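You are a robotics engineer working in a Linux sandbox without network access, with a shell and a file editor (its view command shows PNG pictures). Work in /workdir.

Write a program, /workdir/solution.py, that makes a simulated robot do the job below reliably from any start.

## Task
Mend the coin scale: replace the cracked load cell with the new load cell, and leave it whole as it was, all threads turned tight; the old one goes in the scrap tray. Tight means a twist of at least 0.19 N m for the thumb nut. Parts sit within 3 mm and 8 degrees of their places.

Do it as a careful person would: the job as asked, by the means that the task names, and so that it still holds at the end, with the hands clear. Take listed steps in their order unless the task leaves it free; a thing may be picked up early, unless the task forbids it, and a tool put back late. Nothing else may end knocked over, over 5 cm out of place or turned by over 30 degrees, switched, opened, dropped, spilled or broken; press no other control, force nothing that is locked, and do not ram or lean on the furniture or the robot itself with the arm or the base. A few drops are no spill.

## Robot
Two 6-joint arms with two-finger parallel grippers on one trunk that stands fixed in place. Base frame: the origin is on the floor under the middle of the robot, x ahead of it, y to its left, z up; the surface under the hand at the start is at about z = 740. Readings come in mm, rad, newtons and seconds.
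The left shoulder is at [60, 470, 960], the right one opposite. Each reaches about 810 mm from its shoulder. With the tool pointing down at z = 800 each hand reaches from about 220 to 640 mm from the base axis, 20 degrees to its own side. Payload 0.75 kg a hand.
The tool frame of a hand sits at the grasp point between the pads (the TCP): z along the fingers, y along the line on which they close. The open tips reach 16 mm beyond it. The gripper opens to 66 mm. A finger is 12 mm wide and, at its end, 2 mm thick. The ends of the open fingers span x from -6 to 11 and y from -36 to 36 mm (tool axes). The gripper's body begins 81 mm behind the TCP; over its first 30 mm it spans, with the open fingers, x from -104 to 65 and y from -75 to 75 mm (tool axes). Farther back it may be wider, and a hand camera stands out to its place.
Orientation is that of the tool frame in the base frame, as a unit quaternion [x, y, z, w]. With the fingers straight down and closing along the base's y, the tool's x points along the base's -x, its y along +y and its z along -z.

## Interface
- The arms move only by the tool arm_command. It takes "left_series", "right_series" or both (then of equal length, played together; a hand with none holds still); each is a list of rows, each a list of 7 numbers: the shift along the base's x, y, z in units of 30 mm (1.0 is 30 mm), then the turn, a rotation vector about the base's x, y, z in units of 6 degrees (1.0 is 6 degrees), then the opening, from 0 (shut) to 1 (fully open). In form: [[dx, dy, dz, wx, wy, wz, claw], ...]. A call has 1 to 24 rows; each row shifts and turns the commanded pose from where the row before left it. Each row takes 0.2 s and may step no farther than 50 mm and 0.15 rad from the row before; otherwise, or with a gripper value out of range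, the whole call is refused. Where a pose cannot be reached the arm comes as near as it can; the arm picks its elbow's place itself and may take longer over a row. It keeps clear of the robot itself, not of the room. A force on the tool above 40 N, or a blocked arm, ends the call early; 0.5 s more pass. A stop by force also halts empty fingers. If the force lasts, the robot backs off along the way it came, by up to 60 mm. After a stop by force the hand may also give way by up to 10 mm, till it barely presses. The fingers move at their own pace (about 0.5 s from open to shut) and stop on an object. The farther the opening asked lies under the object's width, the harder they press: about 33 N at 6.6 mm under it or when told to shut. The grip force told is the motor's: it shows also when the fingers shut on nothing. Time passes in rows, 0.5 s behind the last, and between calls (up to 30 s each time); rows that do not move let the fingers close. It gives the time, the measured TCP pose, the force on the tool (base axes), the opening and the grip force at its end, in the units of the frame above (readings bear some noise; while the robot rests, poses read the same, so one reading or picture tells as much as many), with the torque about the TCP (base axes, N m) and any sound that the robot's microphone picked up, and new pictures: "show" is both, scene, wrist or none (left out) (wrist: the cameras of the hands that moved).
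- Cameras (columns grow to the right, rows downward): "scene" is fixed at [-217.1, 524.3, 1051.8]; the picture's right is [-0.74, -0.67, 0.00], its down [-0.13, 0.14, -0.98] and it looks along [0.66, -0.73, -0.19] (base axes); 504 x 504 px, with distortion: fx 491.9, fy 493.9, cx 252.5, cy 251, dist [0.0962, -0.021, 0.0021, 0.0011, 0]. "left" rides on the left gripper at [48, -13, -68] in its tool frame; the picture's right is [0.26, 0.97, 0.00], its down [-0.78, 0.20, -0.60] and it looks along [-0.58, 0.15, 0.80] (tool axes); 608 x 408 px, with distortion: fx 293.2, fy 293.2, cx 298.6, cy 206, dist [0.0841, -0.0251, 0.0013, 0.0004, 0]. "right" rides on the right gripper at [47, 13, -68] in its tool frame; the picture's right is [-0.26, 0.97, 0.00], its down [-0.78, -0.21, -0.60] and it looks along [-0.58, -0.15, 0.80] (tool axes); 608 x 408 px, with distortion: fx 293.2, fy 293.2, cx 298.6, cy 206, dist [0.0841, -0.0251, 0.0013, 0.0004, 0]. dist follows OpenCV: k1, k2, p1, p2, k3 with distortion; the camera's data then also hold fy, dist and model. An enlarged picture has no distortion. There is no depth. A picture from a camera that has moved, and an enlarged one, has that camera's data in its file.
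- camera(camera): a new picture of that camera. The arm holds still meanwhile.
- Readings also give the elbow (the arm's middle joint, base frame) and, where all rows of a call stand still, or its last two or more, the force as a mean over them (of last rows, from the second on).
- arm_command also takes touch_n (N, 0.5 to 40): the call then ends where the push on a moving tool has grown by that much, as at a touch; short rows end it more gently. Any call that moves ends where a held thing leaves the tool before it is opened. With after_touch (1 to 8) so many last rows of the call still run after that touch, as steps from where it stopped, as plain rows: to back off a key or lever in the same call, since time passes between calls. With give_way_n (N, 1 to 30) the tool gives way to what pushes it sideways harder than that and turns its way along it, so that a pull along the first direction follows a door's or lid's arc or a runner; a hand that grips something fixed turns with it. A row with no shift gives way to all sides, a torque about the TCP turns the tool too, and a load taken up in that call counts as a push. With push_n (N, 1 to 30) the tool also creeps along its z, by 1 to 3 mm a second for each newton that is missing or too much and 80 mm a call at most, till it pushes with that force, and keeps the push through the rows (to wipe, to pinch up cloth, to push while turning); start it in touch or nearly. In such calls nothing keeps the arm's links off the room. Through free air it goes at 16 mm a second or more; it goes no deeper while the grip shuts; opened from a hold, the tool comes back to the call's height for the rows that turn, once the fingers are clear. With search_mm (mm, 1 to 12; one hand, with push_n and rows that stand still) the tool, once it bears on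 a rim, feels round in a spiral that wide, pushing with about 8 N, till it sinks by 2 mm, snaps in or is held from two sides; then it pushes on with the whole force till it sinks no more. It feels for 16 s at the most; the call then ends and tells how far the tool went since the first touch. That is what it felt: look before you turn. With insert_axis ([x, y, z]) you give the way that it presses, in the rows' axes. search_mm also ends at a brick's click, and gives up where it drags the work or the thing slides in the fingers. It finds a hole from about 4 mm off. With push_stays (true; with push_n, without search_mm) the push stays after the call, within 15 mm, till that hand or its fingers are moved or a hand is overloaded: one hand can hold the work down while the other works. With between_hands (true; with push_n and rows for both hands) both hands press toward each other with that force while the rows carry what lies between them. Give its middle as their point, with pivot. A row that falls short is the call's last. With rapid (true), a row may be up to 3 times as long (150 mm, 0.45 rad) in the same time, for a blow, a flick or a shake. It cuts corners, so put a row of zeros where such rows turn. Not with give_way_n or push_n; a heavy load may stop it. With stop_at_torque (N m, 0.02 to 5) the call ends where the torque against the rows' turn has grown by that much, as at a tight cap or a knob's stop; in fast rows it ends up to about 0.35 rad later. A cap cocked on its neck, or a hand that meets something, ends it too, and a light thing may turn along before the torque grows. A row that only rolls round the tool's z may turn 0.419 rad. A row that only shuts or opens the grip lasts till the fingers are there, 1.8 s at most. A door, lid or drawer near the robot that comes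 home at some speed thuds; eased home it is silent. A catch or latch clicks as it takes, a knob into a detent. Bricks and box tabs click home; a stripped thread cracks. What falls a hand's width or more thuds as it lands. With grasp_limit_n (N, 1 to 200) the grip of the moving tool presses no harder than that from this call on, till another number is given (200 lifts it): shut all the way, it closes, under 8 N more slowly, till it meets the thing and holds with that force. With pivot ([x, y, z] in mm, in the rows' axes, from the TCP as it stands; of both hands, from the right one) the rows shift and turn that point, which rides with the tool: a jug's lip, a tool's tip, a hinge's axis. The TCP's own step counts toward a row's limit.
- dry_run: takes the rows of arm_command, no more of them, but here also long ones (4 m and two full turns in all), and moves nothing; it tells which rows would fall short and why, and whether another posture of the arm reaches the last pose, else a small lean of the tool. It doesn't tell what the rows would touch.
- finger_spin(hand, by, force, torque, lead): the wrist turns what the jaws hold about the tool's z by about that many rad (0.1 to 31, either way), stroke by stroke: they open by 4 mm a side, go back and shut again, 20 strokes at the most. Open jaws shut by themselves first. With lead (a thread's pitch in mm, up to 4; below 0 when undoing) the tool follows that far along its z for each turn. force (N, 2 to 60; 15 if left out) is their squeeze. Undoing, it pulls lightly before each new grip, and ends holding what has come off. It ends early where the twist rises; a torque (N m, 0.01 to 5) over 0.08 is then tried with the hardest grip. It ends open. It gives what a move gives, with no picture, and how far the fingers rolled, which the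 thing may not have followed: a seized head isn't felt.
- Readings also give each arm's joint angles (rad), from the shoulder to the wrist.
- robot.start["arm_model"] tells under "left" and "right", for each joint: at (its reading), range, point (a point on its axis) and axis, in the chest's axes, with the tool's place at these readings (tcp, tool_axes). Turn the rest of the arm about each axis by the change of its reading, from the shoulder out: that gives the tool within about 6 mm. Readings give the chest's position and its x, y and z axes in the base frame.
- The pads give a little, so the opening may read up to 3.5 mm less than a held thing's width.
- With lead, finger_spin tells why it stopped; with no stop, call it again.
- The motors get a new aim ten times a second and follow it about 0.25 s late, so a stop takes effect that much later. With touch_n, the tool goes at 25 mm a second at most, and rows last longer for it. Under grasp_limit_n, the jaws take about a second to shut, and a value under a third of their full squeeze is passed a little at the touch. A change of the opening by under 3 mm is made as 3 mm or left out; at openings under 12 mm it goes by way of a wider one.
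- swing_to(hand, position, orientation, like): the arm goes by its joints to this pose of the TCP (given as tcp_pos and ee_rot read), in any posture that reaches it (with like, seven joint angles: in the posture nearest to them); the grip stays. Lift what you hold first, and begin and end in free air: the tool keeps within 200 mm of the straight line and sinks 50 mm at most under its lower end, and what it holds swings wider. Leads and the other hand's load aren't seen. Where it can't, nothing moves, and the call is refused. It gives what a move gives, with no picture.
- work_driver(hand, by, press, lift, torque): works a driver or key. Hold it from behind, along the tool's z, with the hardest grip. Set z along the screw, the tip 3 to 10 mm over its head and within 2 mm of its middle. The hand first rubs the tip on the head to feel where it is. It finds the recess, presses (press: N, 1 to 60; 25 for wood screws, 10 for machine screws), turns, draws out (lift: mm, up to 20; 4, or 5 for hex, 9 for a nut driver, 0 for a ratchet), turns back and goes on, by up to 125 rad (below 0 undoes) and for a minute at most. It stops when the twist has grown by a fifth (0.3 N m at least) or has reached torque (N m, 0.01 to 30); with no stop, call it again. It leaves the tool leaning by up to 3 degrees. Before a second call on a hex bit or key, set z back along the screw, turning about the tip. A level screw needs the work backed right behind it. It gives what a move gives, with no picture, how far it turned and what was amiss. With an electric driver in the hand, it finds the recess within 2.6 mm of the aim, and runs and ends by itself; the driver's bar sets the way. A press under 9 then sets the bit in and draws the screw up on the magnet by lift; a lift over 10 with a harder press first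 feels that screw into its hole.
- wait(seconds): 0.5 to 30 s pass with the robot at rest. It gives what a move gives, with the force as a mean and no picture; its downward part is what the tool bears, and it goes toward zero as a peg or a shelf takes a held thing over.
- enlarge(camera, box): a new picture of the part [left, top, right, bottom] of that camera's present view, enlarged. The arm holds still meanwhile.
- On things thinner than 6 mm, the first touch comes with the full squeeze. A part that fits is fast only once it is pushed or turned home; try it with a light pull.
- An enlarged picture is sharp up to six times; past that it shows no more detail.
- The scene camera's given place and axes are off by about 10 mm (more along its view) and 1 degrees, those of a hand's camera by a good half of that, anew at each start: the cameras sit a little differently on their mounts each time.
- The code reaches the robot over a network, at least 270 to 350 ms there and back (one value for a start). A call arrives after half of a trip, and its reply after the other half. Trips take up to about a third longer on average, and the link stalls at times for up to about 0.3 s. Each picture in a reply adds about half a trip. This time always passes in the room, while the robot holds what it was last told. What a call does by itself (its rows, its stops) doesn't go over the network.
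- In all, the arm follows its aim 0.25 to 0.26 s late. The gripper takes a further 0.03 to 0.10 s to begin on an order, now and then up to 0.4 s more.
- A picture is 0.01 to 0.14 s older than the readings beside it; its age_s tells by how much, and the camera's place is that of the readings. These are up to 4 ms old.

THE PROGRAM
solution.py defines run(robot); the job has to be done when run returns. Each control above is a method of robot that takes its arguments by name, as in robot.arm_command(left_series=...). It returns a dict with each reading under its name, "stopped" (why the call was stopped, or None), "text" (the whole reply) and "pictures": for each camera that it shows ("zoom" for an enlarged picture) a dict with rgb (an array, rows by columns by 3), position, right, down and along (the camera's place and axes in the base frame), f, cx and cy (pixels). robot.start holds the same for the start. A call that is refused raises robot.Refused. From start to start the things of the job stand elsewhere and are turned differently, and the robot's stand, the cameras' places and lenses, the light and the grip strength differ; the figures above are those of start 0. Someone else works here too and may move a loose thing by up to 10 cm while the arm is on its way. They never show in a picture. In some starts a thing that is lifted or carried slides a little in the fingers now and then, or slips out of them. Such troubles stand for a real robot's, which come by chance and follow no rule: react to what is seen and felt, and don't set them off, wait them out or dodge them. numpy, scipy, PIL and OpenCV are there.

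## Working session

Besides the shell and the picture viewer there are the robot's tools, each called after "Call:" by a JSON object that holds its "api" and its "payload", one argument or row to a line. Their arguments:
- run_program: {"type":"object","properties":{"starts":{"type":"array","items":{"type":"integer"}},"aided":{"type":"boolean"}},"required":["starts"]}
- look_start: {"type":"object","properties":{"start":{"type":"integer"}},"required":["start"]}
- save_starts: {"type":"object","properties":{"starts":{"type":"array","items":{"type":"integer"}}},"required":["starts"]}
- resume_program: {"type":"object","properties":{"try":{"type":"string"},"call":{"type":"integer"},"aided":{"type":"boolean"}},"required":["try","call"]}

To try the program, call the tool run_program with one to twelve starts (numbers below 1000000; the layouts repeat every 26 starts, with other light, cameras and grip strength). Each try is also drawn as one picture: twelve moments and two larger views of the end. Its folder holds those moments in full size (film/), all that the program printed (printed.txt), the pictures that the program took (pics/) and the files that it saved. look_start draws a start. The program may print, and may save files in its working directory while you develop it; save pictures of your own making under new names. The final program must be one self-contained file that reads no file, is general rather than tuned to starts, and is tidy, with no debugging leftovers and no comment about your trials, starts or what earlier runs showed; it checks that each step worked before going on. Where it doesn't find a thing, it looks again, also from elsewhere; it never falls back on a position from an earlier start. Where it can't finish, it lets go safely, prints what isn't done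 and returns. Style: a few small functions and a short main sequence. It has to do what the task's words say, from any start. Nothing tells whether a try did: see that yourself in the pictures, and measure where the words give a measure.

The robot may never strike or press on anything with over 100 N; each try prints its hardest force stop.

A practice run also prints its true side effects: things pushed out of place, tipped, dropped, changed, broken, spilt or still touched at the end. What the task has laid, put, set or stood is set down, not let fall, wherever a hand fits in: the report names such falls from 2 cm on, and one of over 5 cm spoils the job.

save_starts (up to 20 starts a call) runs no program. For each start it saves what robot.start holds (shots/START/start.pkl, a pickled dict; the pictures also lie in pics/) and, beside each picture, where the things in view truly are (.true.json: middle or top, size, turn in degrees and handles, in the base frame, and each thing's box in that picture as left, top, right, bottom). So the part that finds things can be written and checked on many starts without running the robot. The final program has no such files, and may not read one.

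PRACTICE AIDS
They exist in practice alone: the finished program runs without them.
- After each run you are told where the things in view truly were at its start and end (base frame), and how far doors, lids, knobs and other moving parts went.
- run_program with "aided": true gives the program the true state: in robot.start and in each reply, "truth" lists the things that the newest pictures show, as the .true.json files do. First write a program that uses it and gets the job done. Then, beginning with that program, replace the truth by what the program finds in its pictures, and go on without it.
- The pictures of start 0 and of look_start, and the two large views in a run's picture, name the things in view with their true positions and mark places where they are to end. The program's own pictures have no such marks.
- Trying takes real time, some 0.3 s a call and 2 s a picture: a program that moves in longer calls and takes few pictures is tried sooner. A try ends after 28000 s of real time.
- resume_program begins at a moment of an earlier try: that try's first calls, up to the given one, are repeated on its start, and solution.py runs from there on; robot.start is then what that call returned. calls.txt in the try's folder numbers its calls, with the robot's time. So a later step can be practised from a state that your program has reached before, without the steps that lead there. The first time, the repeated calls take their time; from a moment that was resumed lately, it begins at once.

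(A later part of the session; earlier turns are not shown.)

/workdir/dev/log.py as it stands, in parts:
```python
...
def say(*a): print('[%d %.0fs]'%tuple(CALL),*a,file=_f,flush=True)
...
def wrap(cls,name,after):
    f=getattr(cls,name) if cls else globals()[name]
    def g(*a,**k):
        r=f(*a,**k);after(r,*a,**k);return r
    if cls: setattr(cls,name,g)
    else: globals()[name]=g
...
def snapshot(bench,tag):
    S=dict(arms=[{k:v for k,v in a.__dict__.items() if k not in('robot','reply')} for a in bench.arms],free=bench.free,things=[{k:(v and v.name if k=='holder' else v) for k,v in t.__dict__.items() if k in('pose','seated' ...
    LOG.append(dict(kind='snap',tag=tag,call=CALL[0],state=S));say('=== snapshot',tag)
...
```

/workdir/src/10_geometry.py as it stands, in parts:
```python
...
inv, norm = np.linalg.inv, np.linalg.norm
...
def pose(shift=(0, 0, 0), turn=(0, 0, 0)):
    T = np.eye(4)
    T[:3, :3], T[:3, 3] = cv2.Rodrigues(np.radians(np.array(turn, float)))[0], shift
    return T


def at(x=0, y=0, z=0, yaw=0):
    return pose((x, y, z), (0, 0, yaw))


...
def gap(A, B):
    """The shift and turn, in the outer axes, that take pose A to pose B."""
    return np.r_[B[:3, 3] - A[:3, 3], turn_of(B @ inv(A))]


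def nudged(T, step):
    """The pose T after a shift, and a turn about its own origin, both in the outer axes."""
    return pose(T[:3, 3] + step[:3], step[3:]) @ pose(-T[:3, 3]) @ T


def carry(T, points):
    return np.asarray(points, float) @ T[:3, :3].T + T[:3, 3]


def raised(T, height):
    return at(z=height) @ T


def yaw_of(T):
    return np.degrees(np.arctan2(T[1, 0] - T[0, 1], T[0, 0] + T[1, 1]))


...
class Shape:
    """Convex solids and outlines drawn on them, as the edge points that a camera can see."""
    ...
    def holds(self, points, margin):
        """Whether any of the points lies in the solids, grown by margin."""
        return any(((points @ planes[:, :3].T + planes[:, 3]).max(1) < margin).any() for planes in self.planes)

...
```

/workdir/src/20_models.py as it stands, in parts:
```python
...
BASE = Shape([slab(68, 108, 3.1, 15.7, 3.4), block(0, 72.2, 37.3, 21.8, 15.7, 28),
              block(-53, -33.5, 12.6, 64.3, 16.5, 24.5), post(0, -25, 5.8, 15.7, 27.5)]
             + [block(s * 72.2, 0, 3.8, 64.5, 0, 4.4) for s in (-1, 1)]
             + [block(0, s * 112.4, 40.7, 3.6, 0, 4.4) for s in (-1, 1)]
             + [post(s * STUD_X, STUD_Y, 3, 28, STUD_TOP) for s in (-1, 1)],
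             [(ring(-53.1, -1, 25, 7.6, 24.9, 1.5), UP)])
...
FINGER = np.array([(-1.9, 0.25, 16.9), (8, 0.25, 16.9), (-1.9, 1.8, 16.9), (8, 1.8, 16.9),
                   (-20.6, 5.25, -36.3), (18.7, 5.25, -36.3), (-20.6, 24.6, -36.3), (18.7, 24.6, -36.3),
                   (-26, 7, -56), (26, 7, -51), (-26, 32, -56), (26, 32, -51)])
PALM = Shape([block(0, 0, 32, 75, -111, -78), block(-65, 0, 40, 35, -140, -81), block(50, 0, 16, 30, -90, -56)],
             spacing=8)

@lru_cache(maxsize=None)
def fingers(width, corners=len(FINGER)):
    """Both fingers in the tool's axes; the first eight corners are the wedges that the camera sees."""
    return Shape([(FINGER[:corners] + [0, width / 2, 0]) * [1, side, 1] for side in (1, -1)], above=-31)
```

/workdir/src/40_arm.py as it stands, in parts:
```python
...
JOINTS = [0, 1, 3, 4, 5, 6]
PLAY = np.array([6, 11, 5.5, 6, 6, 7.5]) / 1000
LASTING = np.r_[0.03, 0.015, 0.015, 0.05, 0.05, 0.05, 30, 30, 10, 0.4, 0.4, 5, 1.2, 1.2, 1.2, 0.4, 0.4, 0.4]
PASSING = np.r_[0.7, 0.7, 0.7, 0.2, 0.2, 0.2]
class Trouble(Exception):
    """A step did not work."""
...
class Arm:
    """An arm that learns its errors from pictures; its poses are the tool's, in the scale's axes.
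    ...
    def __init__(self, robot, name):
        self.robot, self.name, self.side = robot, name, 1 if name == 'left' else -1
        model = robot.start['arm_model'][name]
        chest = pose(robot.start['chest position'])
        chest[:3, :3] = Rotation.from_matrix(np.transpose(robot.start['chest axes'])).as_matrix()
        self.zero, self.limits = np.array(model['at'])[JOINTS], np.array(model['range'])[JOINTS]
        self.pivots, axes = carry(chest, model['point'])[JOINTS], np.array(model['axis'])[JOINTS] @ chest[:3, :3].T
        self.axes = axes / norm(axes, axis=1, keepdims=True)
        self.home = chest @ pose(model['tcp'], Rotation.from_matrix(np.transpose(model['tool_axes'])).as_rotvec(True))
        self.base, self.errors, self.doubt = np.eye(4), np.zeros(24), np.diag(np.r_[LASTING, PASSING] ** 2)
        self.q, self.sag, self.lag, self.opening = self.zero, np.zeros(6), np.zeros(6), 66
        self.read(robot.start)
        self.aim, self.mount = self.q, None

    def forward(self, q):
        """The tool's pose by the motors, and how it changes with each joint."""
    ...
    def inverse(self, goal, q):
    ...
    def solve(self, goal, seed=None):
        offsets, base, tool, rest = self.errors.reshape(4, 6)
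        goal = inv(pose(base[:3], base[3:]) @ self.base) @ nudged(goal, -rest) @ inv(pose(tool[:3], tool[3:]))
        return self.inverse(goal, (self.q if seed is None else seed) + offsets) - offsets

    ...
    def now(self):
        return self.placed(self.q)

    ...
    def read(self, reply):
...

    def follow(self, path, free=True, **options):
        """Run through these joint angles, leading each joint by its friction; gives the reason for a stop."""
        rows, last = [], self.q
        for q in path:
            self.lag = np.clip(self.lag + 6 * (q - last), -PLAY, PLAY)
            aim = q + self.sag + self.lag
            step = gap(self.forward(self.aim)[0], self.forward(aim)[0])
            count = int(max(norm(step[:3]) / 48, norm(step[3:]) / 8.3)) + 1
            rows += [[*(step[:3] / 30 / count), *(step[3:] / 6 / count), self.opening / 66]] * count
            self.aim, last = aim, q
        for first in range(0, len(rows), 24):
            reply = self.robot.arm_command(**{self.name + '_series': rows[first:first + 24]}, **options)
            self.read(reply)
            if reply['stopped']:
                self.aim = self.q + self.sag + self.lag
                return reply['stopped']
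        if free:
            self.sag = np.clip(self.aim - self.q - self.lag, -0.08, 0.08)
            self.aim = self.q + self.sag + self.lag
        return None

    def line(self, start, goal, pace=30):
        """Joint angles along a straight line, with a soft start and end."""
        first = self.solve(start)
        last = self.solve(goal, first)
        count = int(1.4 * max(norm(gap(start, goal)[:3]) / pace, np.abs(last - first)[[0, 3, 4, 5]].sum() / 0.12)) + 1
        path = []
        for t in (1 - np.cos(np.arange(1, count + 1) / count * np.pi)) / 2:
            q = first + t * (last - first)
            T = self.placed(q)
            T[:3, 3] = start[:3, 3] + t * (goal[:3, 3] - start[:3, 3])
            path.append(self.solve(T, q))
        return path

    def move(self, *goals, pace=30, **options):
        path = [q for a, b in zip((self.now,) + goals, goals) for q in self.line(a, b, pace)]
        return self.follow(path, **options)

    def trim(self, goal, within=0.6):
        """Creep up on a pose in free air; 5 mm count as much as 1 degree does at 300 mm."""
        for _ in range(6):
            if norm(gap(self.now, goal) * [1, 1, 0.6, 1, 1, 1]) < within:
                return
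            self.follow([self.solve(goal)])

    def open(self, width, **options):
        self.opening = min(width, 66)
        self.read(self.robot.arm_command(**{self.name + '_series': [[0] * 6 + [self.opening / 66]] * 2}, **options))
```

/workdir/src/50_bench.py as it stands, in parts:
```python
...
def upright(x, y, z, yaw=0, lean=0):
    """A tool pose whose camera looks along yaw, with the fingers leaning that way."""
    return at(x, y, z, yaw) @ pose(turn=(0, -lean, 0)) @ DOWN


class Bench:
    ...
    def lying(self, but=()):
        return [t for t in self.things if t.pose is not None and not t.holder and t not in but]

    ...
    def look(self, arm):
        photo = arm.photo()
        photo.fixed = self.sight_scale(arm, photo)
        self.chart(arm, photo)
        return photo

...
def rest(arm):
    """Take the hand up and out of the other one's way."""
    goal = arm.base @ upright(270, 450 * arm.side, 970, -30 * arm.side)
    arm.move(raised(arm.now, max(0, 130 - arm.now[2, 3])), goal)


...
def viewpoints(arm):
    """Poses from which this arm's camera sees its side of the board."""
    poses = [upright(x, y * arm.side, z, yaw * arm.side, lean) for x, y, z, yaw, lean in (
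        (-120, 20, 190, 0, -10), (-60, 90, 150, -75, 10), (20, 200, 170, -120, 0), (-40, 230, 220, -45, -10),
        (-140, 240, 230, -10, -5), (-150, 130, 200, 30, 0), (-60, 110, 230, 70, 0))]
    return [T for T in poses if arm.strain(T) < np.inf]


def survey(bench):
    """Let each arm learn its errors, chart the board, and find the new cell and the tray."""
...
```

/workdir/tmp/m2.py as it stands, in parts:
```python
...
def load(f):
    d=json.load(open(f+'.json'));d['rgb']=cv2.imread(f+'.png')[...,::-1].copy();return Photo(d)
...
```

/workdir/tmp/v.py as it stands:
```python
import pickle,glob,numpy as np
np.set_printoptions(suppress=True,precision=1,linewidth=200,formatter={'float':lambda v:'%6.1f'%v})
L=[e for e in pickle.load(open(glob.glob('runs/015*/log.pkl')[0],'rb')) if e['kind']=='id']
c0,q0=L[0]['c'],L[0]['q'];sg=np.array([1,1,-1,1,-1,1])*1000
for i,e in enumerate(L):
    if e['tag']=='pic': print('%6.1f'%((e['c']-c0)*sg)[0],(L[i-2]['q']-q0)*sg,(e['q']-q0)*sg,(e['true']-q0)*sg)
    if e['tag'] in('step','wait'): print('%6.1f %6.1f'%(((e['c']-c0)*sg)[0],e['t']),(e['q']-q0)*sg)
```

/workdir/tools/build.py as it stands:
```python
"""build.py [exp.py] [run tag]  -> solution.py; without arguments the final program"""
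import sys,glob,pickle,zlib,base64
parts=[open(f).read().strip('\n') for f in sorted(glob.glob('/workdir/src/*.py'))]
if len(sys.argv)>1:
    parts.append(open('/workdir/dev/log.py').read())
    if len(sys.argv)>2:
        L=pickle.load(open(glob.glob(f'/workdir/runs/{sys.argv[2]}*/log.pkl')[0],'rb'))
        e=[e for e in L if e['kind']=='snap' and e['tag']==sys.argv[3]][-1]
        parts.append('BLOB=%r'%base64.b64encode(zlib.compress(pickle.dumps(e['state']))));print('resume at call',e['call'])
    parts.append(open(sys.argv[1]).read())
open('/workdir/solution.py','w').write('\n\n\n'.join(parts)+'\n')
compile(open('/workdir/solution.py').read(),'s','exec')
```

```bash
cd /workdir; tail -3 runs/015*/log.txt; sed -i 's/014/015/' tmp/v.py; python3 tmp/v.py
```

```text
[162 258s]   scale left share 0.76 miss [ 0.06  0.11  0.06  0.07 -0.02 -0.05] sd [0.15 0.14 0.14 0.07 0.08 0.07] 
[165 262s]   scale left share 0.75 miss [ 0.07 -0.03  0.17  0.07  0.01 -0.09] sd [0.15 0.14 0.14 0.07 0.08 0.07] 
[225 394s] cpu 15.342268447
   0.0 [   0.0    0.0   -0.0    0.0   -0.0    0.0] [  -0.0   -0.2   -1.1    0.0    0.9   -0.0] [  -0.1   -1.5   -1.7   -0.3   -0.5   -0.6]
   3.0 [   0.0   -0.6   -5.0    0.0    4.4   -0.0] [   0.0   -0.3   -5.3    0.0    4.9   -0.0] [  -0.2   -0.2   -2.6   -0.3    0.4   -0.5]
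   6.0 [   0.0    1.1   -4.4   12.0   10.8   -4.8] [   0.0    1.4   -4.7   12.0   11.3   -4.8] [  -0.3    1.6   -2.4   12.1    7.7   -5.4]
   9.0 [  -0.4    7.2   -2.6   13.8    9.4   -3.4] [   0.1    6.4   -4.0   13.2   11.9   -2.7] [   0.0    6.6   -1.4   12.2    7.4   -4.5]
  12.0 [   1.5    7.4   -1.9   15.2   11.5    4.2] [   2.5    8.3   -1.2   15.2   11.6    5.3] [   2.6    8.3    0.3   14.5    9.4    5.4]
  15.0 [   6.8   11.3    2.1   17.2   12.1    8.7] [   6.9   11.9    3.4   17.2   11.4    8.9] [   6.9   12.4    5.4   16.4    8.9    8.2]
  18.0 [   8.2   12.5    3.8   19.6   24.8   10.9] [   9.3   13.7    5.5   19.6   24.3   10.1] [   9.1   13.3    5.8   19.7   22.9    8.8]
  21.0 [  13.8   14.6    5.3   19.5   25.5   14.6] [  13.9   14.9    5.6   19.5   25.6   14.8] [  13.2   15.4    7.5   20.5   22.5   12.7]
  24.0 [  14.4   16.9    4.8   30.6   29.5   16.9] [  14.7   17.9    6.2   30.6   29.1   17.2] [  14.1   18.2    8.3   30.2   26.1   13.7]
  21.0 [  15.4   18.3    7.2   29.3   32.3   15.8] [  15.6   18.2    6.7   29.3   32.8   15.9] [  14.2   18.8    8.7   30.4   29.3   13.7]
  18.0 [  15.4   19.0    7.6   23.6   28.9   16.3] [  15.2   18.8    7.2   23.6   29.1   16.2] [  14.2   19.3    8.9   24.7   26.9   13.8]
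  15.0 [  14.7   19.7    7.5   20.1   26.5   15.3] [  14.7   19.3    6.9   21.5   22.9   12.1] [  14.0   19.5    8.6   21.3   20.2   12.5]
  12.0 [  11.4   19.4    7.5   18.7   17.3   10.1] [  12.1   18.1    5.3   15.9   19.6   11.8] [  11.8   19.6    8.4   16.3   15.4   10.3]
   9.0 [   9.7   18.9    4.3   16.6   19.5    9.9] [   9.1   19.2    3.7   17.3   18.4    9.0] [   9.2   19.0    5.1   15.9   15.4    9.4]
   6.0 [   5.7   17.9   -2.4   11.5   13.2    7.2] [   5.0   17.9   -2.0   12.2   10.9    6.2] [   5.3   18.7    0.5   11.2    7.3    6.0]
   3.0 [   3.4   17.3   -2.8   12.2   11.0    7.3] [   2.2   16.9   -3.4   12.2   11.2    6.1] [   2.2   17.7   -0.9   11.3    7.8    3.6]
   0.0 [  -0.9   15.1   -5.5   10.1   10.8   -7.0] [  -0.6   16.3   -3.4    8.6    7.4   -6.1] [  -0.5   16.5   -2.7    7.5    5.5   -5.6]
  -3.0 [  -3.1   15.2   -5.4    5.7    3.2   -7.3] [  -3.4   14.6   -6.0    5.7    3.3   -7.6] [  -3.3   15.1   -4.4    3.9    0.4   -6.5]
  -6.0 [  -7.7   12.4  -14.7    4.8    5.3  -11.6] [  -7.6   12.6  -13.6    3.3    1.9  -10.9] [  -7.3   13.3  -11.2    2.1   -1.7  -10.6]
  -9.0 [ -11.5    9.1  -16.5    3.3    1.3  -14.8] [ -11.8    8.6  -17.1    3.3    1.3  -15.1] [ -10.9    9.3  -14.5    0.0   -2.4  -14.0]
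 -12.0 [ -13.4    7.2  -18.8   -2.7   -8.2  -14.2] [ -13.7    7.0  -18.5   -2.7   -8.7  -14.5] [ -13.0    8.2  -15.1   -4.1  -13.1  -14.7]
 -15.0 [ -17.0    7.1  -16.8   -2.8  -10.3  -17.8] [ -17.3    6.6  -17.4   -2.8  -10.3  -18.1] [ -16.7    7.3  -15.5   -4.6  -13.2  -17.6]
 -18.0 [ -18.0   -0.1  -25.1  -11.8   -9.4  -19.7] [ -19.3   -0.7  -25.9   -9.8   -8.7  -21.8] [ -17.2   -0.3  -24.4  -15.0  -11.8  -17.7]
 -21.0 [ -23.4   -2.3  -28.2  -11.9   -8.5  -25.1] [ -23.8   -2.8  -28.8  -11.9   -8.4  -25.4] [ -22.1   -2.2  -26.9  -15.5  -11.2  -22.1]
 -24.0 [ -25.1   -3.3  -29.1  -12.3  -15.0  -26.5] [ -25.4   -3.9  -29.7  -12.3  -14.9  -26.9] [ -24.4   -3.1  -27.0  -17.6  -20.8  -23.5]
 -21.0 [ -26.8   -5.3  -31.3  -11.8  -16.8  -28.5] [ -26.9   -5.5  -30.5  -11.8  -17.7  -28.6] [ -24.7   -4.3  -27.2  -17.7  -21.7  -23.6]
 -18.0 [ -27.0   -4.7  -27.8  -12.6   -9.4  -28.4] [ -26.7   -4.9  -27.8  -12.6   -9.6  -28.1] [ -24.4   -5.1  -27.4  -18.2  -11.6  -23.4]
 -15.0 [ -26.7   -6.0  -29.0   -7.8  -10.4  -28.2] [ -25.9   -7.0  -30.5   -8.3   -8.1  -28.9] [ -23.5   -5.3  -26.5  -13.7  -12.9  -23.2]
 -12.0 [ -22.1   -6.1  -26.3   -8.3  -11.3  -25.1] [ -21.4   -6.3  -24.8   -8.9  -11.1  -24.3] [ -20.0   -5.4  -22.7  -13.1  -13.9  -20.9]
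  -9.0 [ -20.0   -6.7  -22.9   -5.8   -8.4  -24.1] [ -19.7   -6.0  -21.3   -5.8   -9.3  -23.7] [ -18.3   -5.4  -18.3   -8.8  -13.0  -21.5]
  -6.0 [ -16.2   -5.8  -19.9   -1.2   -3.1  -13.1] [ -15.9   -5.4  -19.1   -1.2   -3.4  -15.5] [ -14.6   -5.3  -17.8   -4.5   -5.4  -11.6]
  -3.0 [ -12.4   -6.7  -17.8   -0.4   -1.6   -9.7] [ -11.6   -6.3  -16.7   -0.4   -2.3   -8.9] [ -10.7   -5.0  -13.6   -3.5   -5.7   -7.6]
   0.0 [  -8.6   -0.5   -8.4    1.7   -4.3   -6.7] [  -8.1   -1.0  -10.4    2.6    1.6   -6.5] [  -7.7   -0.1   -7.9    1.0   -1.4   -6.3]
   3.0 [  -7.0   -0.3   -8.8    7.6    6.3   -7.5] [  -6.7    0.3   -8.2    7.6    6.3   -7.1] [  -5.9    0.8   -7.1    5.0    5.0   -5.9]
   6.0 [  -2.3    0.7   -7.8    9.1    8.9   -3.4] [  -2.0    1.1   -7.1    9.0    8.6   -3.0] [  -1.8    1.4   -6.5    7.8    7.6   -3.2]
   9.0 [  -0.2    4.7   -7.1   11.8   10.8   -0.6] [   0.6    4.7   -7.0   11.1   12.7    0.5] [   0.9    5.3   -5.4   10.3   10.8   -0.4]
  40.0  263.3 [  35.2   33.7   19.6   44.7   43.0   28.9]
  40.0  264.6 [  35.3   33.9   18.5   47.6   49.2   27.6]
  40.0  265.9 [  35.2   34.5   19.7   47.6   48.7   27.5]
  40.0  267.8 [  35.6   34.0   18.7   46.9   51.1   28.2]
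  40.0  270.6 [  35.6   34.9   20.4   46.9   50.4   28.2]
  40.0  275.4 [  35.9   35.6   22.2   46.8   49.2   28.6]
  30.0  276.5 [  29.9   35.4   21.4   39.9   36.9   28.4]
  30.0  277.8 [  29.4   34.7   20.2   39.9   37.4   27.9]
  30.0  279.1 [  29.6   36.0   22.3   38.4   34.1   28.8]
  30.0  280.9 [  29.2   36.3   22.8   38.5   33.9   28.4]
  30.0  283.8 [  28.9   36.0   21.9   38.5   34.5   28.1]
  30.0  288.6 [  28.3   35.7   21.0   38.5   35.1   27.4]
  20.0  289.6 [  22.3   34.6   11.3   24.9   30.8   18.1]
  20.0  291.0 [  21.6   35.0   12.5   25.5   28.1   17.2]
  20.0  292.4 [  21.5   34.7   12.2   25.5   28.1   17.0]
  20.0  294.2 [  21.0   34.3   12.0   25.5   27.9   16.6]
  20.0  297.0 [  20.6   33.4   11.1   25.5   27.9   16.1]
  20.0  301.8 [  20.4   32.9   10.9   25.5   27.6   16.0]
  10.0  302.8 [   8.8   27.7   -0.0   20.0   23.0    6.6]
  10.0  304.1 [   9.1   28.0    0.6   19.2   18.2    5.5]
  10.0  305.5 [   9.6   28.1    1.5   17.0   16.8    8.7]
  10.0  307.3 [   9.5   27.9    2.3   17.0   15.9    8.6]
  10.0  310.1 [   8.2   24.6   -1.9   18.5   19.2    6.6]
  10.0  314.9 [   7.9   24.5    0.5   18.5   16.7    6.5]
   0.0  315.9 [  -0.2   18.3   -7.9    7.2   11.4    1.1]
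   0.0  317.3 [  -0.6   16.0  -12.3    5.1   12.9   -0.3]
   0.0  318.7 [  -0.8   15.5  -12.5    5.1   12.6   -0.4]
   0.0  320.6 [  -0.9   14.7  -13.5    5.1   12.8   -0.6]
   0.0  323.4 [  -1.3   13.7  -14.9    5.1   13.3   -0.9]
   0.0  328.2 [  -1.7   12.3  -15.5    5.1   12.5   -1.4]
 -40.0  329.3 [ -45.6  -19.4  -39.8  -30.6  -36.9  -44.5]
 -40.0  330.6 [ -45.5  -20.4  -40.9  -33.8  -41.6  -44.2]
 -40.0  331.9 [ -45.6  -21.0  -41.6  -33.8  -41.6  -44.2]
 -40.0  333.8 [ -45.6  -21.6  -42.2  -33.8  -41.5  -44.2]
 -40.0  336.6 [ -45.5  -22.7  -43.1  -33.8  -41.7  -44.2]
 -40.0  341.5 [ -45.8  -23.6  -43.2  -33.8  -42.5  -44.5]
 -30.0  342.5 [ -40.1  -24.6  -45.3  -23.2  -30.8  -41.9]
 -30.0  343.9 [ -40.1  -25.0  -45.1  -21.6  -28.9  -42.5]
 -30.0  345.3 [ -39.6  -24.9  -43.8  -24.2  -28.6  -41.0]
 -30.0  347.1 [ -39.4  -24.2  -41.6  -24.2  -30.2  -40.8]
 -30.0  349.9 [ -39.5  -25.3  -43.1  -22.7  -27.4  -41.5]
 -30.0  354.8 [ -38.7  -25.6  -42.1  -23.2  -26.7  -40.5]
 -20.0  355.8 [ -30.2  -24.0  -39.9  -15.3  -15.2  -35.0]
 -20.0  357.1 [ -30.4  -24.9  -41.0  -13.8  -12.5  -35.8]
 -20.0  358.5 [ -30.3  -24.4  -39.7  -13.8  -13.3  -35.7]
 -20.0  360.3 [ -30.3  -24.8  -39.4  -13.8  -14.1  -35.7]
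 -20.0  363.1 [ -29.4  -25.7  -40.5  -14.9  -10.0  -34.4]
 -20.0  368.0 [ -29.0  -22.6  -34.8  -14.3  -14.5  -34.2]
 -10.0  369.0 [ -16.7  -17.9  -28.8  -10.8   -4.7  -14.3]
 -10.0  370.3 [ -16.5  -17.5  -28.0   -8.7   -4.4  -15.0]
 -10.0  371.6 [ -16.4  -17.2  -27.8   -8.7   -4.3  -14.8]
 -10.0  373.5 [ -16.2  -16.7  -26.6   -8.7   -5.1  -14.6]
 -10.0  376.3 [ -16.0  -15.6  -24.6   -8.7   -5.9  -14.4]
 -10.0  381.1 [ -15.9  -14.5  -23.2   -8.7   -6.3  -14.3]
   0.0  382.1 [ -12.1   -9.9  -23.5    6.3    8.8  -14.8]
   0.0  383.5 [ -11.6   -7.4  -20.9    6.9    6.8  -16.3]
   0.0  384.8 [ -10.7   -8.1  -21.4    6.3    8.5  -15.2]
   0.0  386.6 [ -10.6   -7.4  -20.2    6.3    8.0  -15.0]
   0.0  389.5 [ -10.3   -5.8  -17.5    6.2    6.9  -14.7]
   0.0  394.3 [  -9.7   -4.4  -15.4    6.2    6.2  -14.1]
```

```bash
cd /workdir; cat > tmp/v.py <<'E'
exec(open('/workdir/tools/dev.py').read())
from scipy.optimize import least_squares
class R: pass
for run,s in (('011_start0',0),('011_start3',3),('011_start6',6)):
  L=pickle.load(open(f'runs/{run}/log.pkl','rb'));r=R();r.start=pickle.load(open(f'shots/{s}/start.pkl','rb'))
  for h in ('left','right'):
    a=Arm(r,h);q0=a.q.copy();E=[e for e in L[1:] if e['hand']==h][2:]
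    Q=np.array([a.inverse(e['T'],e['q']) for e in E]);S=np.clip(np.diff(Q,axis=0)/0.004,-1,1);Q=Q[1:];E=E[1:]
    FW=[a.forward(q) for q in Q]
    def res(x,full=False):
        out=[]
        for e,q,s_,(T,J) in zip(E,Q,S,FW):
            aim=at(*x[:3])@e['aim']@pose(turn=x[3:6])
            u=gap(T,aim)
            arm_=T[:3,:3]@np.r_[x[6:9]];Jz=J[2]+np.cross(np.radians(J[3:].T),arm_)[:,2]
            wr=J[2]+np.cross(np.radians(J[3:].T),T[:3,:3]@[0,0,-200])[:,2]
            g=Jz*np.r_[0,x[9],x[10],x[11],x[11],x[11]]+np.r_[0,x[12],x[13],0,0,0]
            out.append((u-J@((g+s_*x[14:20])/1000))*[1,1,1,3,3,3])
        return np.array(out) if full else np.r_[np.ravel(out),x[:6]*0.1,(x[6:9]-[0,0,-100])*0.01,x[12:14]*0.1]
    x=least_squares(res,np.r_[np.zeros(6),0,0,-100,0,0,0.1,0,0,np.zeros(6)]).x
    raw=np.array([gap(e['T'],e['aim']) for e in E])
    print(run,h,'off',x[:6],'com',x[6:9],'k*1000',x[9:12]*1000,'const',x[12:14],'play',x[14:],'\n   raw',raw.mean(0),raw.std(0),'res',res(x,True).std(0)/[1,1,1,3,3,3])
E
python3 tmp/v.py
```

```text
011_start0 left off [ 0.83  1.31  6.35  1.05 -0.58  0.04] com [ -86.35   20.3  -206.08] k*1000 [ 15.83  36.46 -16.81] const [-11.68   5.41] play [ 4.76  9.03  5.82  1.29 -0.83  4.28] 
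   raw [ 1.31 -3.72  4.23 -0.13 -1.23  0.15] [2.42 2.13 3.08 0.31 0.82 0.28] res [1.22 1.   2.04 0.2  0.19 0.19]
011_start0 right off [ 1.65  1.97  6.6  -0.86 -0.79  0.05] com [  -0.19   -0.43 -197.07] k*1000 [  43.85   39.73 5861.07] const [2.98 0.67] play [ 5.03 11.21  5.97  2.12 -0.81  4.54] 
   raw [ 0.85  0.87  3.79  0.04 -1.24  0.05] [2.02 2.23 3.13 0.32 0.76 0.36] res [1.11 0.89 1.54 0.18 0.17 0.17]
011_start3 left off [-2.25 -1.56  5.45  1.14 -0.73  0.09] com [-43.05 122.61 101.89] k*1000 [51.25  4.45 -6.86] const [ 3.46 -4.73] play [ 4.03  5.15  3.86  2.21 -0.89  2.78] 
   raw [ 4.58 -0.76  5.46 -0.05 -1.29  0.2 ] [2.3  1.95 3.08 0.51 1.04 0.29] res [1.4  1.21 1.81 0.2  0.18 0.18]
011_start3 right off [ 1.35  3.42  9.78 -1.12 -0.58 -0.01] com [  -2.1   -14.29 -123.97] k*1000 [ 48.1   86.9  163.55] const [ 6.73 14.65] play [ 4.54  9.58  1.25  1.05 -3.73  4.55] 
   raw [ 1.27 -0.64  0.54  0.14 -1.69 -0.05] [1.76 2.71 4.44 0.33 0.7  0.39] res [1.07 1.91 2.42 0.22 0.21 0.24]
011_start6 left off [ 1.14  0.12  9.25  1.   -1.02  0.03] com [  -0.23    0.09 -198.74] k*1000 [   61.57    47.42 23063.86] const [10.97  4.42] play [ 3.71 11.94  5.71  0.53 -0.72  5.07] 
   raw [ 1.46 -3.33  2.98 -0.15 -1.2   0.04] [2.53 1.75 4.03 0.27 0.77 0.3 ] res [1.4  1.18 1.84 0.2  0.15 0.16]
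011_start6 right off [ 0.7   0.37  6.41 -0.72 -0.95 -0.16] com [  69.88 -135.34   49.55] k*1000 [ 43.16 -47.03  28.09] const [ -4.43 -14.09] play [ 3.82  6.74  0.52  1.98 -3.69  5.05] 
   raw [ 0.75  0.75  3.62 -0.08 -1.08 -0.09] [2.11 2.22 3.34 0.6  0.93 0.29] res [1.74 1.48 2.04 0.2  0.2  0.16]
```

```bash
cd /workdir; cat > tmp/v.py <<'E'
exec(open('/workdir/tools/dev.py').read())
from scipy.optimize import least_squares
class R: pass
D=[]
for run,s in (('011_start0',0),('011_start3',3),('011_start6',6)):
  L=pickle.load(open(f'runs/{run}/log.pkl','rb'));r=R();r.start=pickle.load(open(f'shots/{s}/start.pkl','rb'))
  for h in ('left','right'):
    a=Arm(r,h);q0=a.q.copy();E=[e for e in L[1:] if e['hand']==h][2:]
    Q=np.array([a.inverse(e['T'],e['q']) for e in E]);S=np.clip(np.diff(Q,axis=0)/0.004,-1,1);Q=Q[1:];E=E[1:]
    D.append((a.forward(q0),[(e['aim'],a.forward(q),s_) for e,q,s_ in zip(E,Q,S)]))
def res(x,full=False):
    out=[];k=np.r_[0,x[:2],0,x[2],0]/1e5;play=x[3:9]/1000
    for (T0,J0),rows in D:
        off=J0@(k*J0[2]+np.r_[0,x[9:11],0,0,0]/1000);o=[]
        for aim,(T,J),s_ in rows:
            real=at(*off[:3])@aim@inv(T0)@nudged(T0,np.r_[0,0,0,off[3:]])
            o.append((gap(T,real)-J@(k*J[2]+s_*play)))
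        out.append(np.array(o))
    return out if full else np.ravel(np.vstack(out)*[1,1,1,3,3,3])
x=least_squares(res,np.r_[4,4,0,4,10,5,1,1,4,0,0.]).x;print(x)
for o in res(x,True): print(o.mean(0),o.std(0))
E
python3 tmp/v.py
```

```text
[ 4.51  2.27  1.1   4.14  9.77  4.33  2.06 -1.61  4.11  7.05 -3.16]
[-0.87 -1.38  0.42  0.05  0.04  0.07] [1.24 1.17 2.41 0.17 0.21 0.18]
[-0.21 -0.72  0.56 -0.03 -0.03  0.08] [1.18 1.06 1.68 0.2  0.18 0.19]
[2.36 1.26 2.43 0.05 0.03 0.1 ] [1.4  1.3  2.56 0.22 0.3  0.19]
[-0.29 -2.61 -1.9   0.01 -0.06  0.01] [1.14 2.06 2.73 0.23 0.21 0.22]
[ 0.66 -2.51 -1.66  0.04  0.07  0.01] [1.57 1.24 2.31 0.21 0.14 0.17]
[-0.34 -0.53  0.91 -0.1   0.08 -0.1 ] [1.81 1.46 2.41 0.23 0.31 0.18]
```

```bash
cd /workdir; python3 - <<'E'
s=open('src/40_arm.py').read()
s=s.replace("PLAY = np.array([6, 11, 5.5, 6, 6, 7.5]) / 1000\n","PLAY = np.array([3.6, 8.5, 3.8, 1.2, 0, 3.6]) / 1000\nDROOP = np.array([0, 4.5, 2.3, 0, 0, 0]) / 1e5\n")
s=s.replace("self.aim, self.mount = self.q, None","self.aim, self.mount = self.aim_for(self.q), None")
a=s.index("    def follow(");b=s.index("    def line(")
s=s[:a]+'''    def aim_for(self, q):
        """What to ask of the soft joints so that they come to rest at q."""
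        return q + DROOP * self.forward(q)[1][2] + self.sag + self.lag

    def follow(self, path, free=True, **options):
        """Run through these joint angles, leading each joint by its friction; gives the reason for a stop."""
        rows, last = [], self.q
        for q in path:
            self.lag = np.clip(self.lag + 3 * (q - last), -PLAY, PLAY)
            aim = self.aim_for(q)
            step = gap(self.forward(self.aim)[0], self.forward(aim)[0])
            count = int(max(norm(step[:3]) / 48, norm(step[3:]) / 8.3)) + 1
            rows += [[*(step[:3] / 30 / count), *(step[3:] / 6 / count), self.opening / 66]] * count
            self.aim, last = aim, q
        for first in range(0, len(rows), 24):
            reply = self.robot.arm_command(**{self.name + '_series': rows[first:first + 24]}, **options)
            self.read(reply)
            if reply['stopped']:
                self.aim = self.aim_for(self.q)
                return reply['stopped']
        if free:
            self.sag = np.clip(self.sag + 0.6 * (last - self.q), -0.08, 0.08)
        return None

'''+s[b:]
a=s.index("    def trim(");b=s.index("    def open(")
s=s[:a]+'''    def trim(self, goal, within=1.0, tries=4):
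        """Creep up on a pose in free air."""
        for _ in range(tries):
            if norm(gap(self.now, goal) * [1, 1, 0.5, 0.7, 0.7, 0.7]) < within:
                return
            self.follow([self.solve(goal)])

'''+s[b:]
open('src/40_arm.py','w').write(s)
s=open('src/20_models.py').read()
s=s.replace('''

@lru_cache''','''BEHIND = Shape([[(x, y, z) for x, z in ((110, -20), (310, 340), (500, 340), (500, -20)) for y in (-600, 600)]],
               spacing=200)


@lru_cache''')
open('src/20_models.py','w').write(s)
E
cat > src/60_skills.py <<'E'
# ---------------------------------------------------------------- planning a grip and a way

LEANS = (0, 8, -8, 16, -16, 24, -24, 30, -30)


def obstacles(bench, but=()):
    return [(BASE, np.eye(4))] + [(t.shape, t.pose) for t in bench.lying(but)]


def clashes(bench, arm, T, width, but):
    """Whether the hand at this pose would touch the board, a thing, the robot's stand or what stands behind."""
    for part, margin in ((fingers(min(width, 66)), 1.5), (PALM, 6)):
        points = carry(T, part.points)
        x, _, z = carry(inv(arm.base), points).T
        if points[:, 2].min() < margin or BEHIND.holds(points, 0) or ((x < 200) & (z < 850)).any():
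            return True
        for shape, P in obstacles(bench, but):
            if shape.holds(carry(inv(P), points), margin) or part.holds(carry(inv(T) @ P, shape.points), margin):
                return True
    return False


def grips(thing):
    """Ways to hold a thing, as (cost, the tool's pose in the thing's axes)."""
    for lean in LEANS:
        for yaw in thing.yaws:
            for rank, spot in enumerate(thing.spots):
                T = upright(0, 0, 0, yaw, lean)
                x, y, _ = carry(T, (0, 0, 12))
                yield abs(lean) / 10 + 0.7 * rank, at(-x, spot - y, thing.low - carry(T, FINGER[:2])[:, 2].min()) @ T


def grip_cost(bench, arm, thing, grip, place):
    """What it costs to hold the thing at a place, and above it; inf where the arm cannot."""
    T = place @ grip
    strain = arm.strain(raised(T, min(45, max(20, 88 - place[2, 3]))))
    return strain if strain < np.inf and not clashes(bench, arm, T, thing.width + 14, [thing]) else np.inf


def plan(bench, thing, places, arms=None):
    """The best (cost, arm, grip) that serves at all these places."""
    best = np.inf, None, None
    for arm in arms or bench.arms:
        for cost, grip in grips(thing):
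            for place in places:
                if cost < best[0]:
                    cost += grip_cost(bench, arm, thing, grip, place)
            if cost < best[0]:
                best = cost, arm, grip
    return best


def free_places(bench, thing, yaw=0):
    """Places on the board where the thing would lie well clear of all else."""
    free = bench.free.astype(np.uint8)
    for shape, P in obstacles(bench, [thing]):
        corners = (carry(P, shape.points)[:, :2] - bench.CELLS[0, 0, :2]) / 4
        cv2.fillConvexPoly(free, cv2.convexHull(corners[:, ::-1].round().astype(np.int32)), 0)
    half = (np.abs(carry(at(yaw=yaw), thing.shape.points)[:, :2]).max(0) + 22) // 4
    room = cv2.erode(free, np.ones((2 * half + 1).astype(int), np.uint8), borderType=cv2.BORDER_CONSTANT, borderValue=0)
    return [at(*point, yaw) for point in bench.CELLS[::3, ::3][room[::3, ::3] > 0]]


def lowest(bench, arm, T):
    """The height of the lowest point of the hand and its load, at the tool pose T."""
    points = [FINGER[:2]] + [carry(t.pose, t.shape.points) for t in bench.things if t.holder is arm]
    return carry(T, np.vstack(points))[:, 2].min()


def travel(bench, arm, goal):
    """Go up, across and down to a pose, clear of all that lies along the way."""
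    start = arm.now
    points = np.vstack([carry(P, shape.points) for shape, P in obstacles(bench)])
    way = np.linspace(start[:2, 3], goal[:2, 3], 20)
    apart = norm(points[:, None, :2] - way, axis=2).min(1)
    span = 90 if any(t.holder is arm for t in bench.things) else 50
    ceiling = max(30, (points[:, 2] - 0.5 * (apart - span).clip(0)).max()) + 12
    stops = [raised(T, max(0, ceiling - lowest(bench, arm, T))) for T in (start, goal)]
    if norm(gap(start, goal)[:2]) < 15 and norm(gap(start, goal)[3:]) < 10:
        stops = []
    if arm.move(*[T for T in stops if min(norm(gap(T, start)), norm(gap(T, goal))) > 1], goal):
        raise Trouble('the hand met something on its way')


# ---------------------------------------------------------------- taking and setting down

LYING, HELD = (8, 8, 2, 1.5, 1.5, 8), (3, 3, 3, 4, 4, 4)


def above(thing, grip, clearance):
    """The tool's pose on the way to a grip, with the fingertips that far above the thing."""
    return raised(thing.pose @ grip, thing.shape.points[:, 2].max() - thing.low + clearance)


def take(bench, arm, thing, grip):
    """Close the fingers on a thing."""
    arm.opening = min(66, thing.width + 14)
    travel(bench, arm, above(thing, grip, 14))
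    for clearance in (5, None):
        photo = bench.look(arm)
        if not thing.seated and not bench.spot(arm, photo, thing, LYING, 30):
            raise Trouble(f'the {thing.name} is not where it was')
        goal = above(thing, grip, clearance) if clearance else thing.pose @ grip
        arm.move(goal, pace=12)
        arm.trim(goal, 1.3)
    arm.open(0)
    if abs(arm.width - thing.width + 1.5) > 3:
        raise Trouble(f'the fingers missed the {thing.name}')
    thing.pose, thing.holder, thing.seated = inv(arm.now) @ thing.pose, arm, False


def lift(bench, arm, thing, height):
    arm.move(raised(arm.now, height), pace=8, free=False)
    if not bench.spot(arm, bench.look(arm), thing, HELD, 12):
        raise Trouble(f'the {thing.name} is not in the hand')


def release(bench, arm, thing):
    thing.pose, thing.holder = arm.now @ thing.pose, None
    arm.follow([arm.q], free=False)
    arm.open(thing.width + 12)
    arm.move(raised(arm.now, thing.shape.points[:, 2].max() - thing.low + 14), pace=15)


def set_down(bench, arm, thing, place):
    travel(bench, arm, raised(place, 12) @ inv(thing.pose))
    bench.spot(arm, bench.look(arm), thing, HELD, 12)
    arm.move(raised(place, -4) @ inv(thing.pose), pace=5, free=False)
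    release(bench, arm, thing)
    bench.spot(arm, bench.look(arm), thing, LYING, 20)


def parking(bench, arm, thing, grip):
    """A free place near by, if possible not in front of the scale, where the hands pass things on."""
    def cost(place):
        x, y, _ = place[:3, 3]
        return np.hypot(x, y - here[1, 3]) + 150 * (x < -70 and abs(y) < 130)
    here = arm.now @ thing.pose if thing.holder else thing.pose
    for place in sorted(free_places(bench, thing, yaw_of(here)), key=cost):
        if grip_cost(bench, arm, thing, grip, place) < 1:
            return place
    raise Trouble(f'there is no room for the {thing.name}')


def put_aside(bench, thing):
    _, arm, grip = plan(bench, thing, [thing.pose])
    for other in bench.arms:
        if other is not arm:
            rest(other)
    place = parking(bench, arm, thing, grip)
    take(bench, arm, thing, grip)
    lift(bench, arm, thing, 25)
    set_down(bench, arm, thing, place)
E
python3 - <<'E'
s=open('/workdir/src/50_bench.py').read()
s=s.replace('''    arm.move(raised(arm.now, max(0, 130 - arm.now[2, 3])), goal)''','''    if norm(gap(arm.now, goal)[:3]) > 60:
        arm.move(raised(arm.now, max(0, 130 - arm.now[2, 3])), goal)''')
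s=s.replace('''        (-120, 20, 190, 0, -10), (-60, 90, 150, -75, 10), (20, 200, 170, -120, 0), (-40, 230, 220, -45, -10),
        (-140, 240, 230, -10, -5), (-150, 130, 200, 30, 0), (-60, 110, 230, 70, 0))]''','''        (-120, 20, 190, 0, -10), (-60, 90, 150, -60, 10), (10, 200, 180, -100, -10), (-30, 230, 220, -30, -10),
        (-140, 220, 230, 0, -10))]''')
open('/workdir/src/50_bench.py','w').write(s)
s=open('/workdir/dev/log.py').read()
s+='''def _plan(r,bench,thing,places,arms=None):
    if r[1]: say('PLAN',thing.name,'cost %.2f'%r[0],r[1].name,'grip at',r[2][:3,3],'z',r[2][:3,2],'x',r[2][:3,0])
    else: say('PLAN',thing.name,'none')
wrap(None,'plan',_plan)
'''
open('/workdir/dev/log.py','w').write(s)
E
cat > exp/e7.py <<'E'
@harness
def run(robot):
    bench=Bench(robot)
    survey(bench)
    snapshot(bench,'surveyed')
    put_aside(bench,bench.scoop);snapshot(bench,'scoop')
    put_aside(bench,bench.carrier);snapshot(bench,'carrier')
    cv2.imwrite('free.png',bench.free.astype(np.uint8)*255)
    a=bench.arms[0];nut=bench.nuts[0]
    grip=at(0,0,20)@upright(0,0,0,-45)
    take(bench,a,nut,grip);snapshot(bench,'nut')
    bench.look(a)
    r=robot.finger_spin(hand='left',by=-12,force=25,lead=-1,torque=0.6);a.read(r);say(a.now[:3,3],a.width)
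    bench.look(a)
E
python3 tools/build.py exp/e7.py
cat > tmp/v.py <<'E'
exec(open('/workdir/tools/dev.py').read())
import time
class R: pass
r=R();r.start=pickle.load(open('shots/13/start.pkl','rb'));b=Bench(r)
S=[e for e in pickle.load(open(glob.glob('runs/013*/log.pkl')[0],'rb')) if e['kind']=='snap'][0]['state']
for a,d in zip(b.arms,S['arms']): a.__dict__.update(d)
b.free=S['free']
for t,d in zip(b.things,S['things']): t.__dict__.update(d)
for th in (b.scoop,b.carrier,b.nuts[0],b.nuts[1],b.plate,b.old):
    t=time.time();c,a,g=plan(b,th,[th.pose]);p=parking(b,a,th,g);print(th.name,c,a.name,g[:3,3],g[:3,2],g[:3,0],p[:3,3],time.time()-t);th.pose=p
cv2.imwrite('tmp/a.png',cv2.resize(b.free.astype(np.uint8)[::-1,::-1]*255,None,fx=4,fy=4,interpolation=0))
E
python3 tmp/v.py
```

```text
coin scoop 0.030430864380595467 left [-0.  -0.  29.9] [ 0.  0. -1.] [-0. -1. -0.] [-128.   40.    0.] 0.03127765655517578
scoop carrier 0.009775736966436906 left [-0.  -0.  21.9] [ 0.  0. -1.] [-0. -1. -0.] [-128.  -68.    0.] 0.03292393684387207
thumb nut 0.0 left [ 0.   0.  19.9] [-0. -0. -1.] [ 1.  0. -0.] [-32. 160.   0.] 0.036188602447509766
thumb nut 0.0 left [ 0.   0.  19.9] [-0. -0. -1.] [ 1.  0. -0.] [-80. 148.   0.] 0.027032852172851562
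clamp plate 0.0 left [-0.   0.  19.4] [ 0.  0. -1.] [-1.  0. -0.] [  4. 304.   0.] 0.023381710052490234Traceback (most recent call last):
  File "/workdir/tmp/v.py", line 10, in <module>
    t=time.time();c,a,g=plan(b,th,[th.pose]);p=parking(b,a,th,g);print(th.name,c,a.name,g[:3,3],g[:3,2],g[:3,0],p[:3,3],time.time()-t);th.pose=p
                                               ~~~~~~~^^^^^^^^^^
  File "srcall", line 867, in parking
Trouble: there is no room for the cracked load cell
```

View /workdir/tmp/a.png

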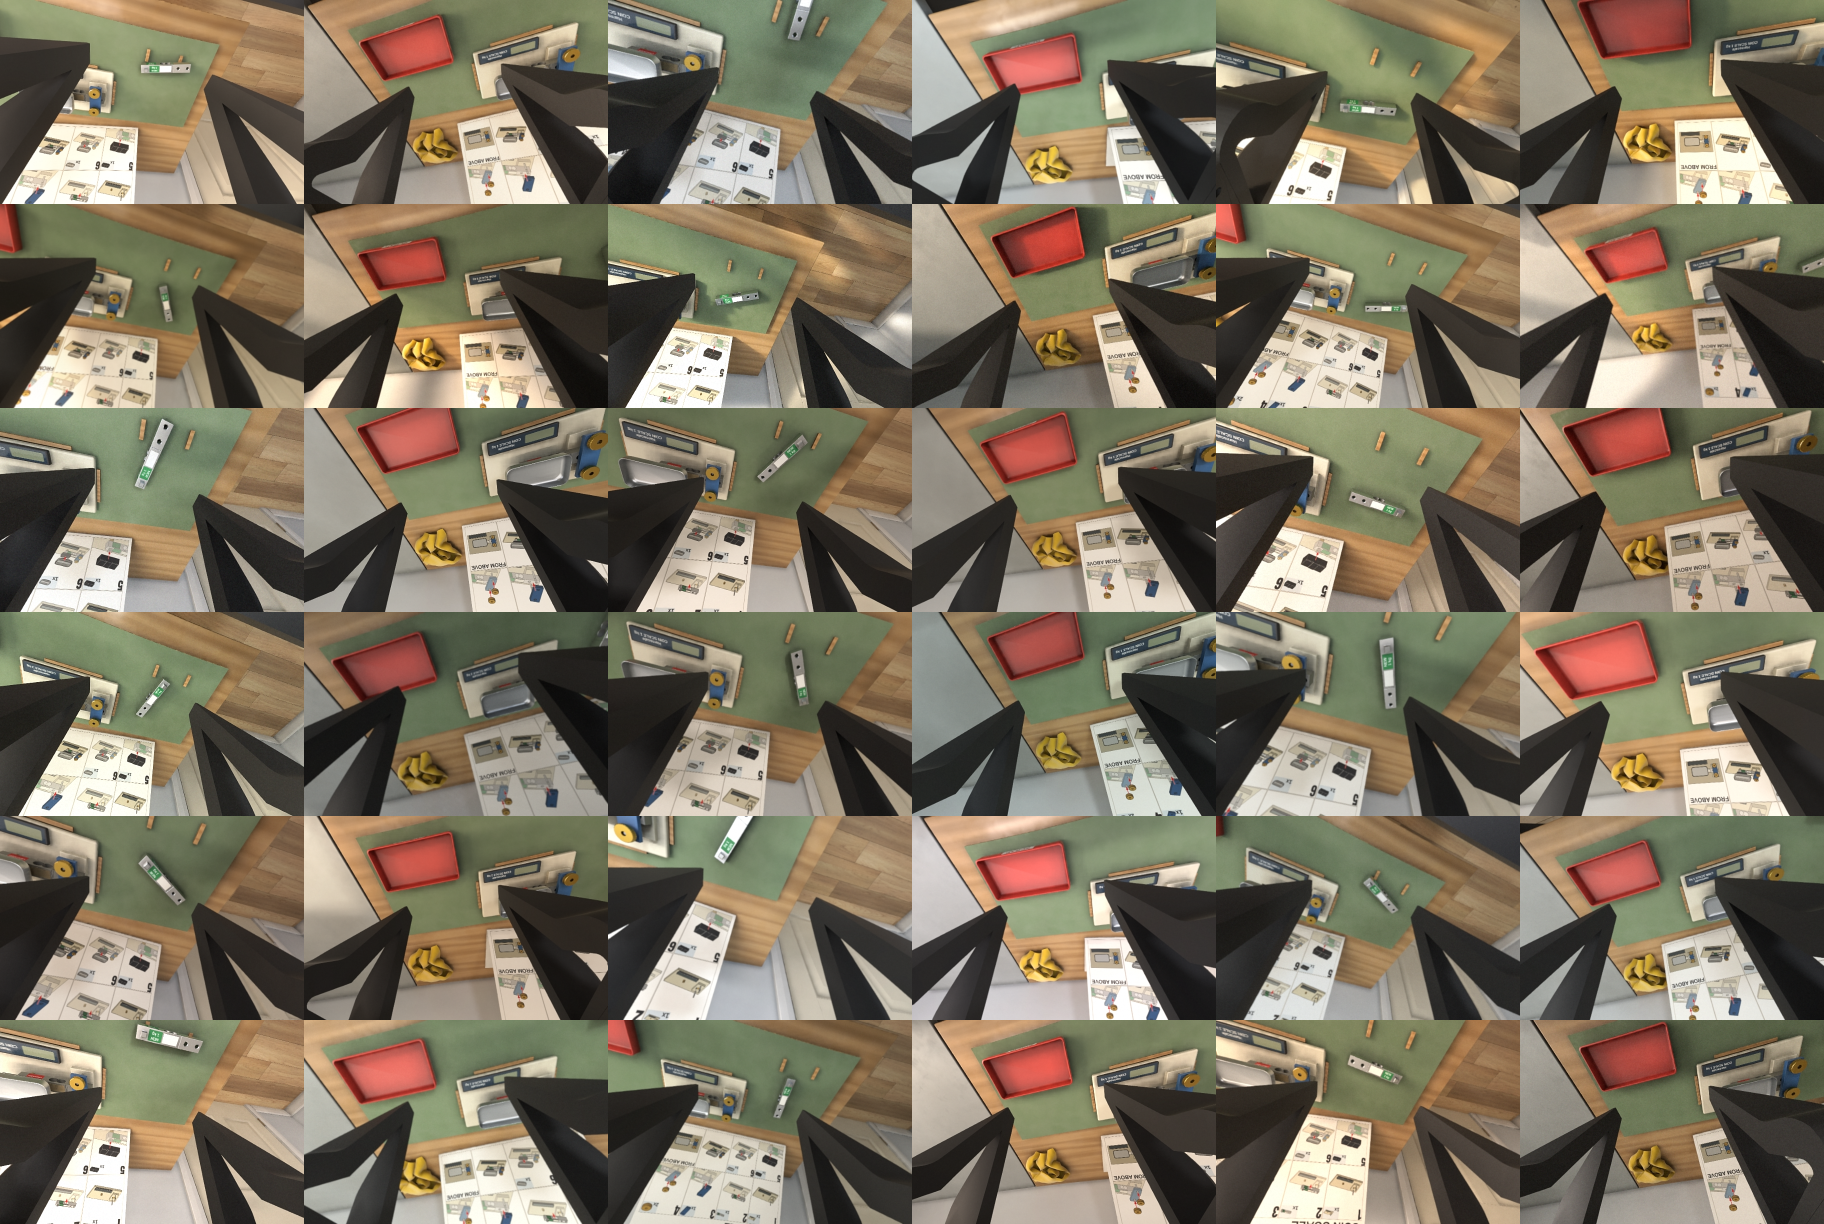

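Call:
{"api": "run_program", "payload": {
  "starts": [13],
  "aided": true
}}

```text
start 13: the program ran to its end; ended at 242 s after 88 calls; force stops 0; side effects: none; picture: runs/016_start13/film.png
truly, at the start (base frame, mm): new load cell middle [433.0, 312.0, 765.0], turned -21.0 degrees; clamp plate middle [458.0, 152.0, 803.0], turned -90.0 degrees; scoop carrier middle [458.0, 55.0, 809.0], turned -90.0 degrees; coin scoop middle [458.0, 55.0, 825.0], turned -90.0 degrees; thumb nut middle [430.0, 152.0, 814.0], turned -90.0 degrees; thumb nut middle [486.0, 152.0, 814.0], turned -90.0 degrees; cracked load cell middle [458.0, 107.0, 793.0], turned -90.0 degrees; scrap top [343.0, -170.0, 753.0], turned -90.0 degrees; scrap tray middle [343.0, -170.0, 764.0], turned -90.0 degrees; repair job board middle [413.0, 80.0, 747.0], turned -90.0 degrees; coin scale base middle [458.0, 80.0, 783.0], turned -90.0 degrees; leaflet middle [709.0, 136.0, 873.0], turned -97.0 degrees
truly, at the end (base frame, mm): new load cell middle [433.0, 312.0, 765.0], turned -21.0 degrees; clamp plate middle [458.0, 152.0, 804.0], turned -90.0 degrees; scoop carrier middle [343.0, 11.0, 759.0], turned -90.0 degrees; coin scoop middle [316.0, 183.0, 762.0], turned -91.0 degrees; thumb nut middle [430.0, 152.0, 816.0], turned 8.0 degrees; thumb nut middle [486.0, 152.0, 814.0], turned -90.0 degrees; cracked load cell middle [458.0, 107.0, 793.0], turned -90.0 degrees; coin scale base middle [458.0, 80.0, 783.0], turned -90.0 degrees; repair job board middle [413.0, 80.0, 747.0], turned -90.0 degrees; leaflet middle [709.0, 136.0, 873.0], turned -97.0 degrees; scrap tray middle [343.0, -170.0, 764.0], turned -90.0 degrees
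```

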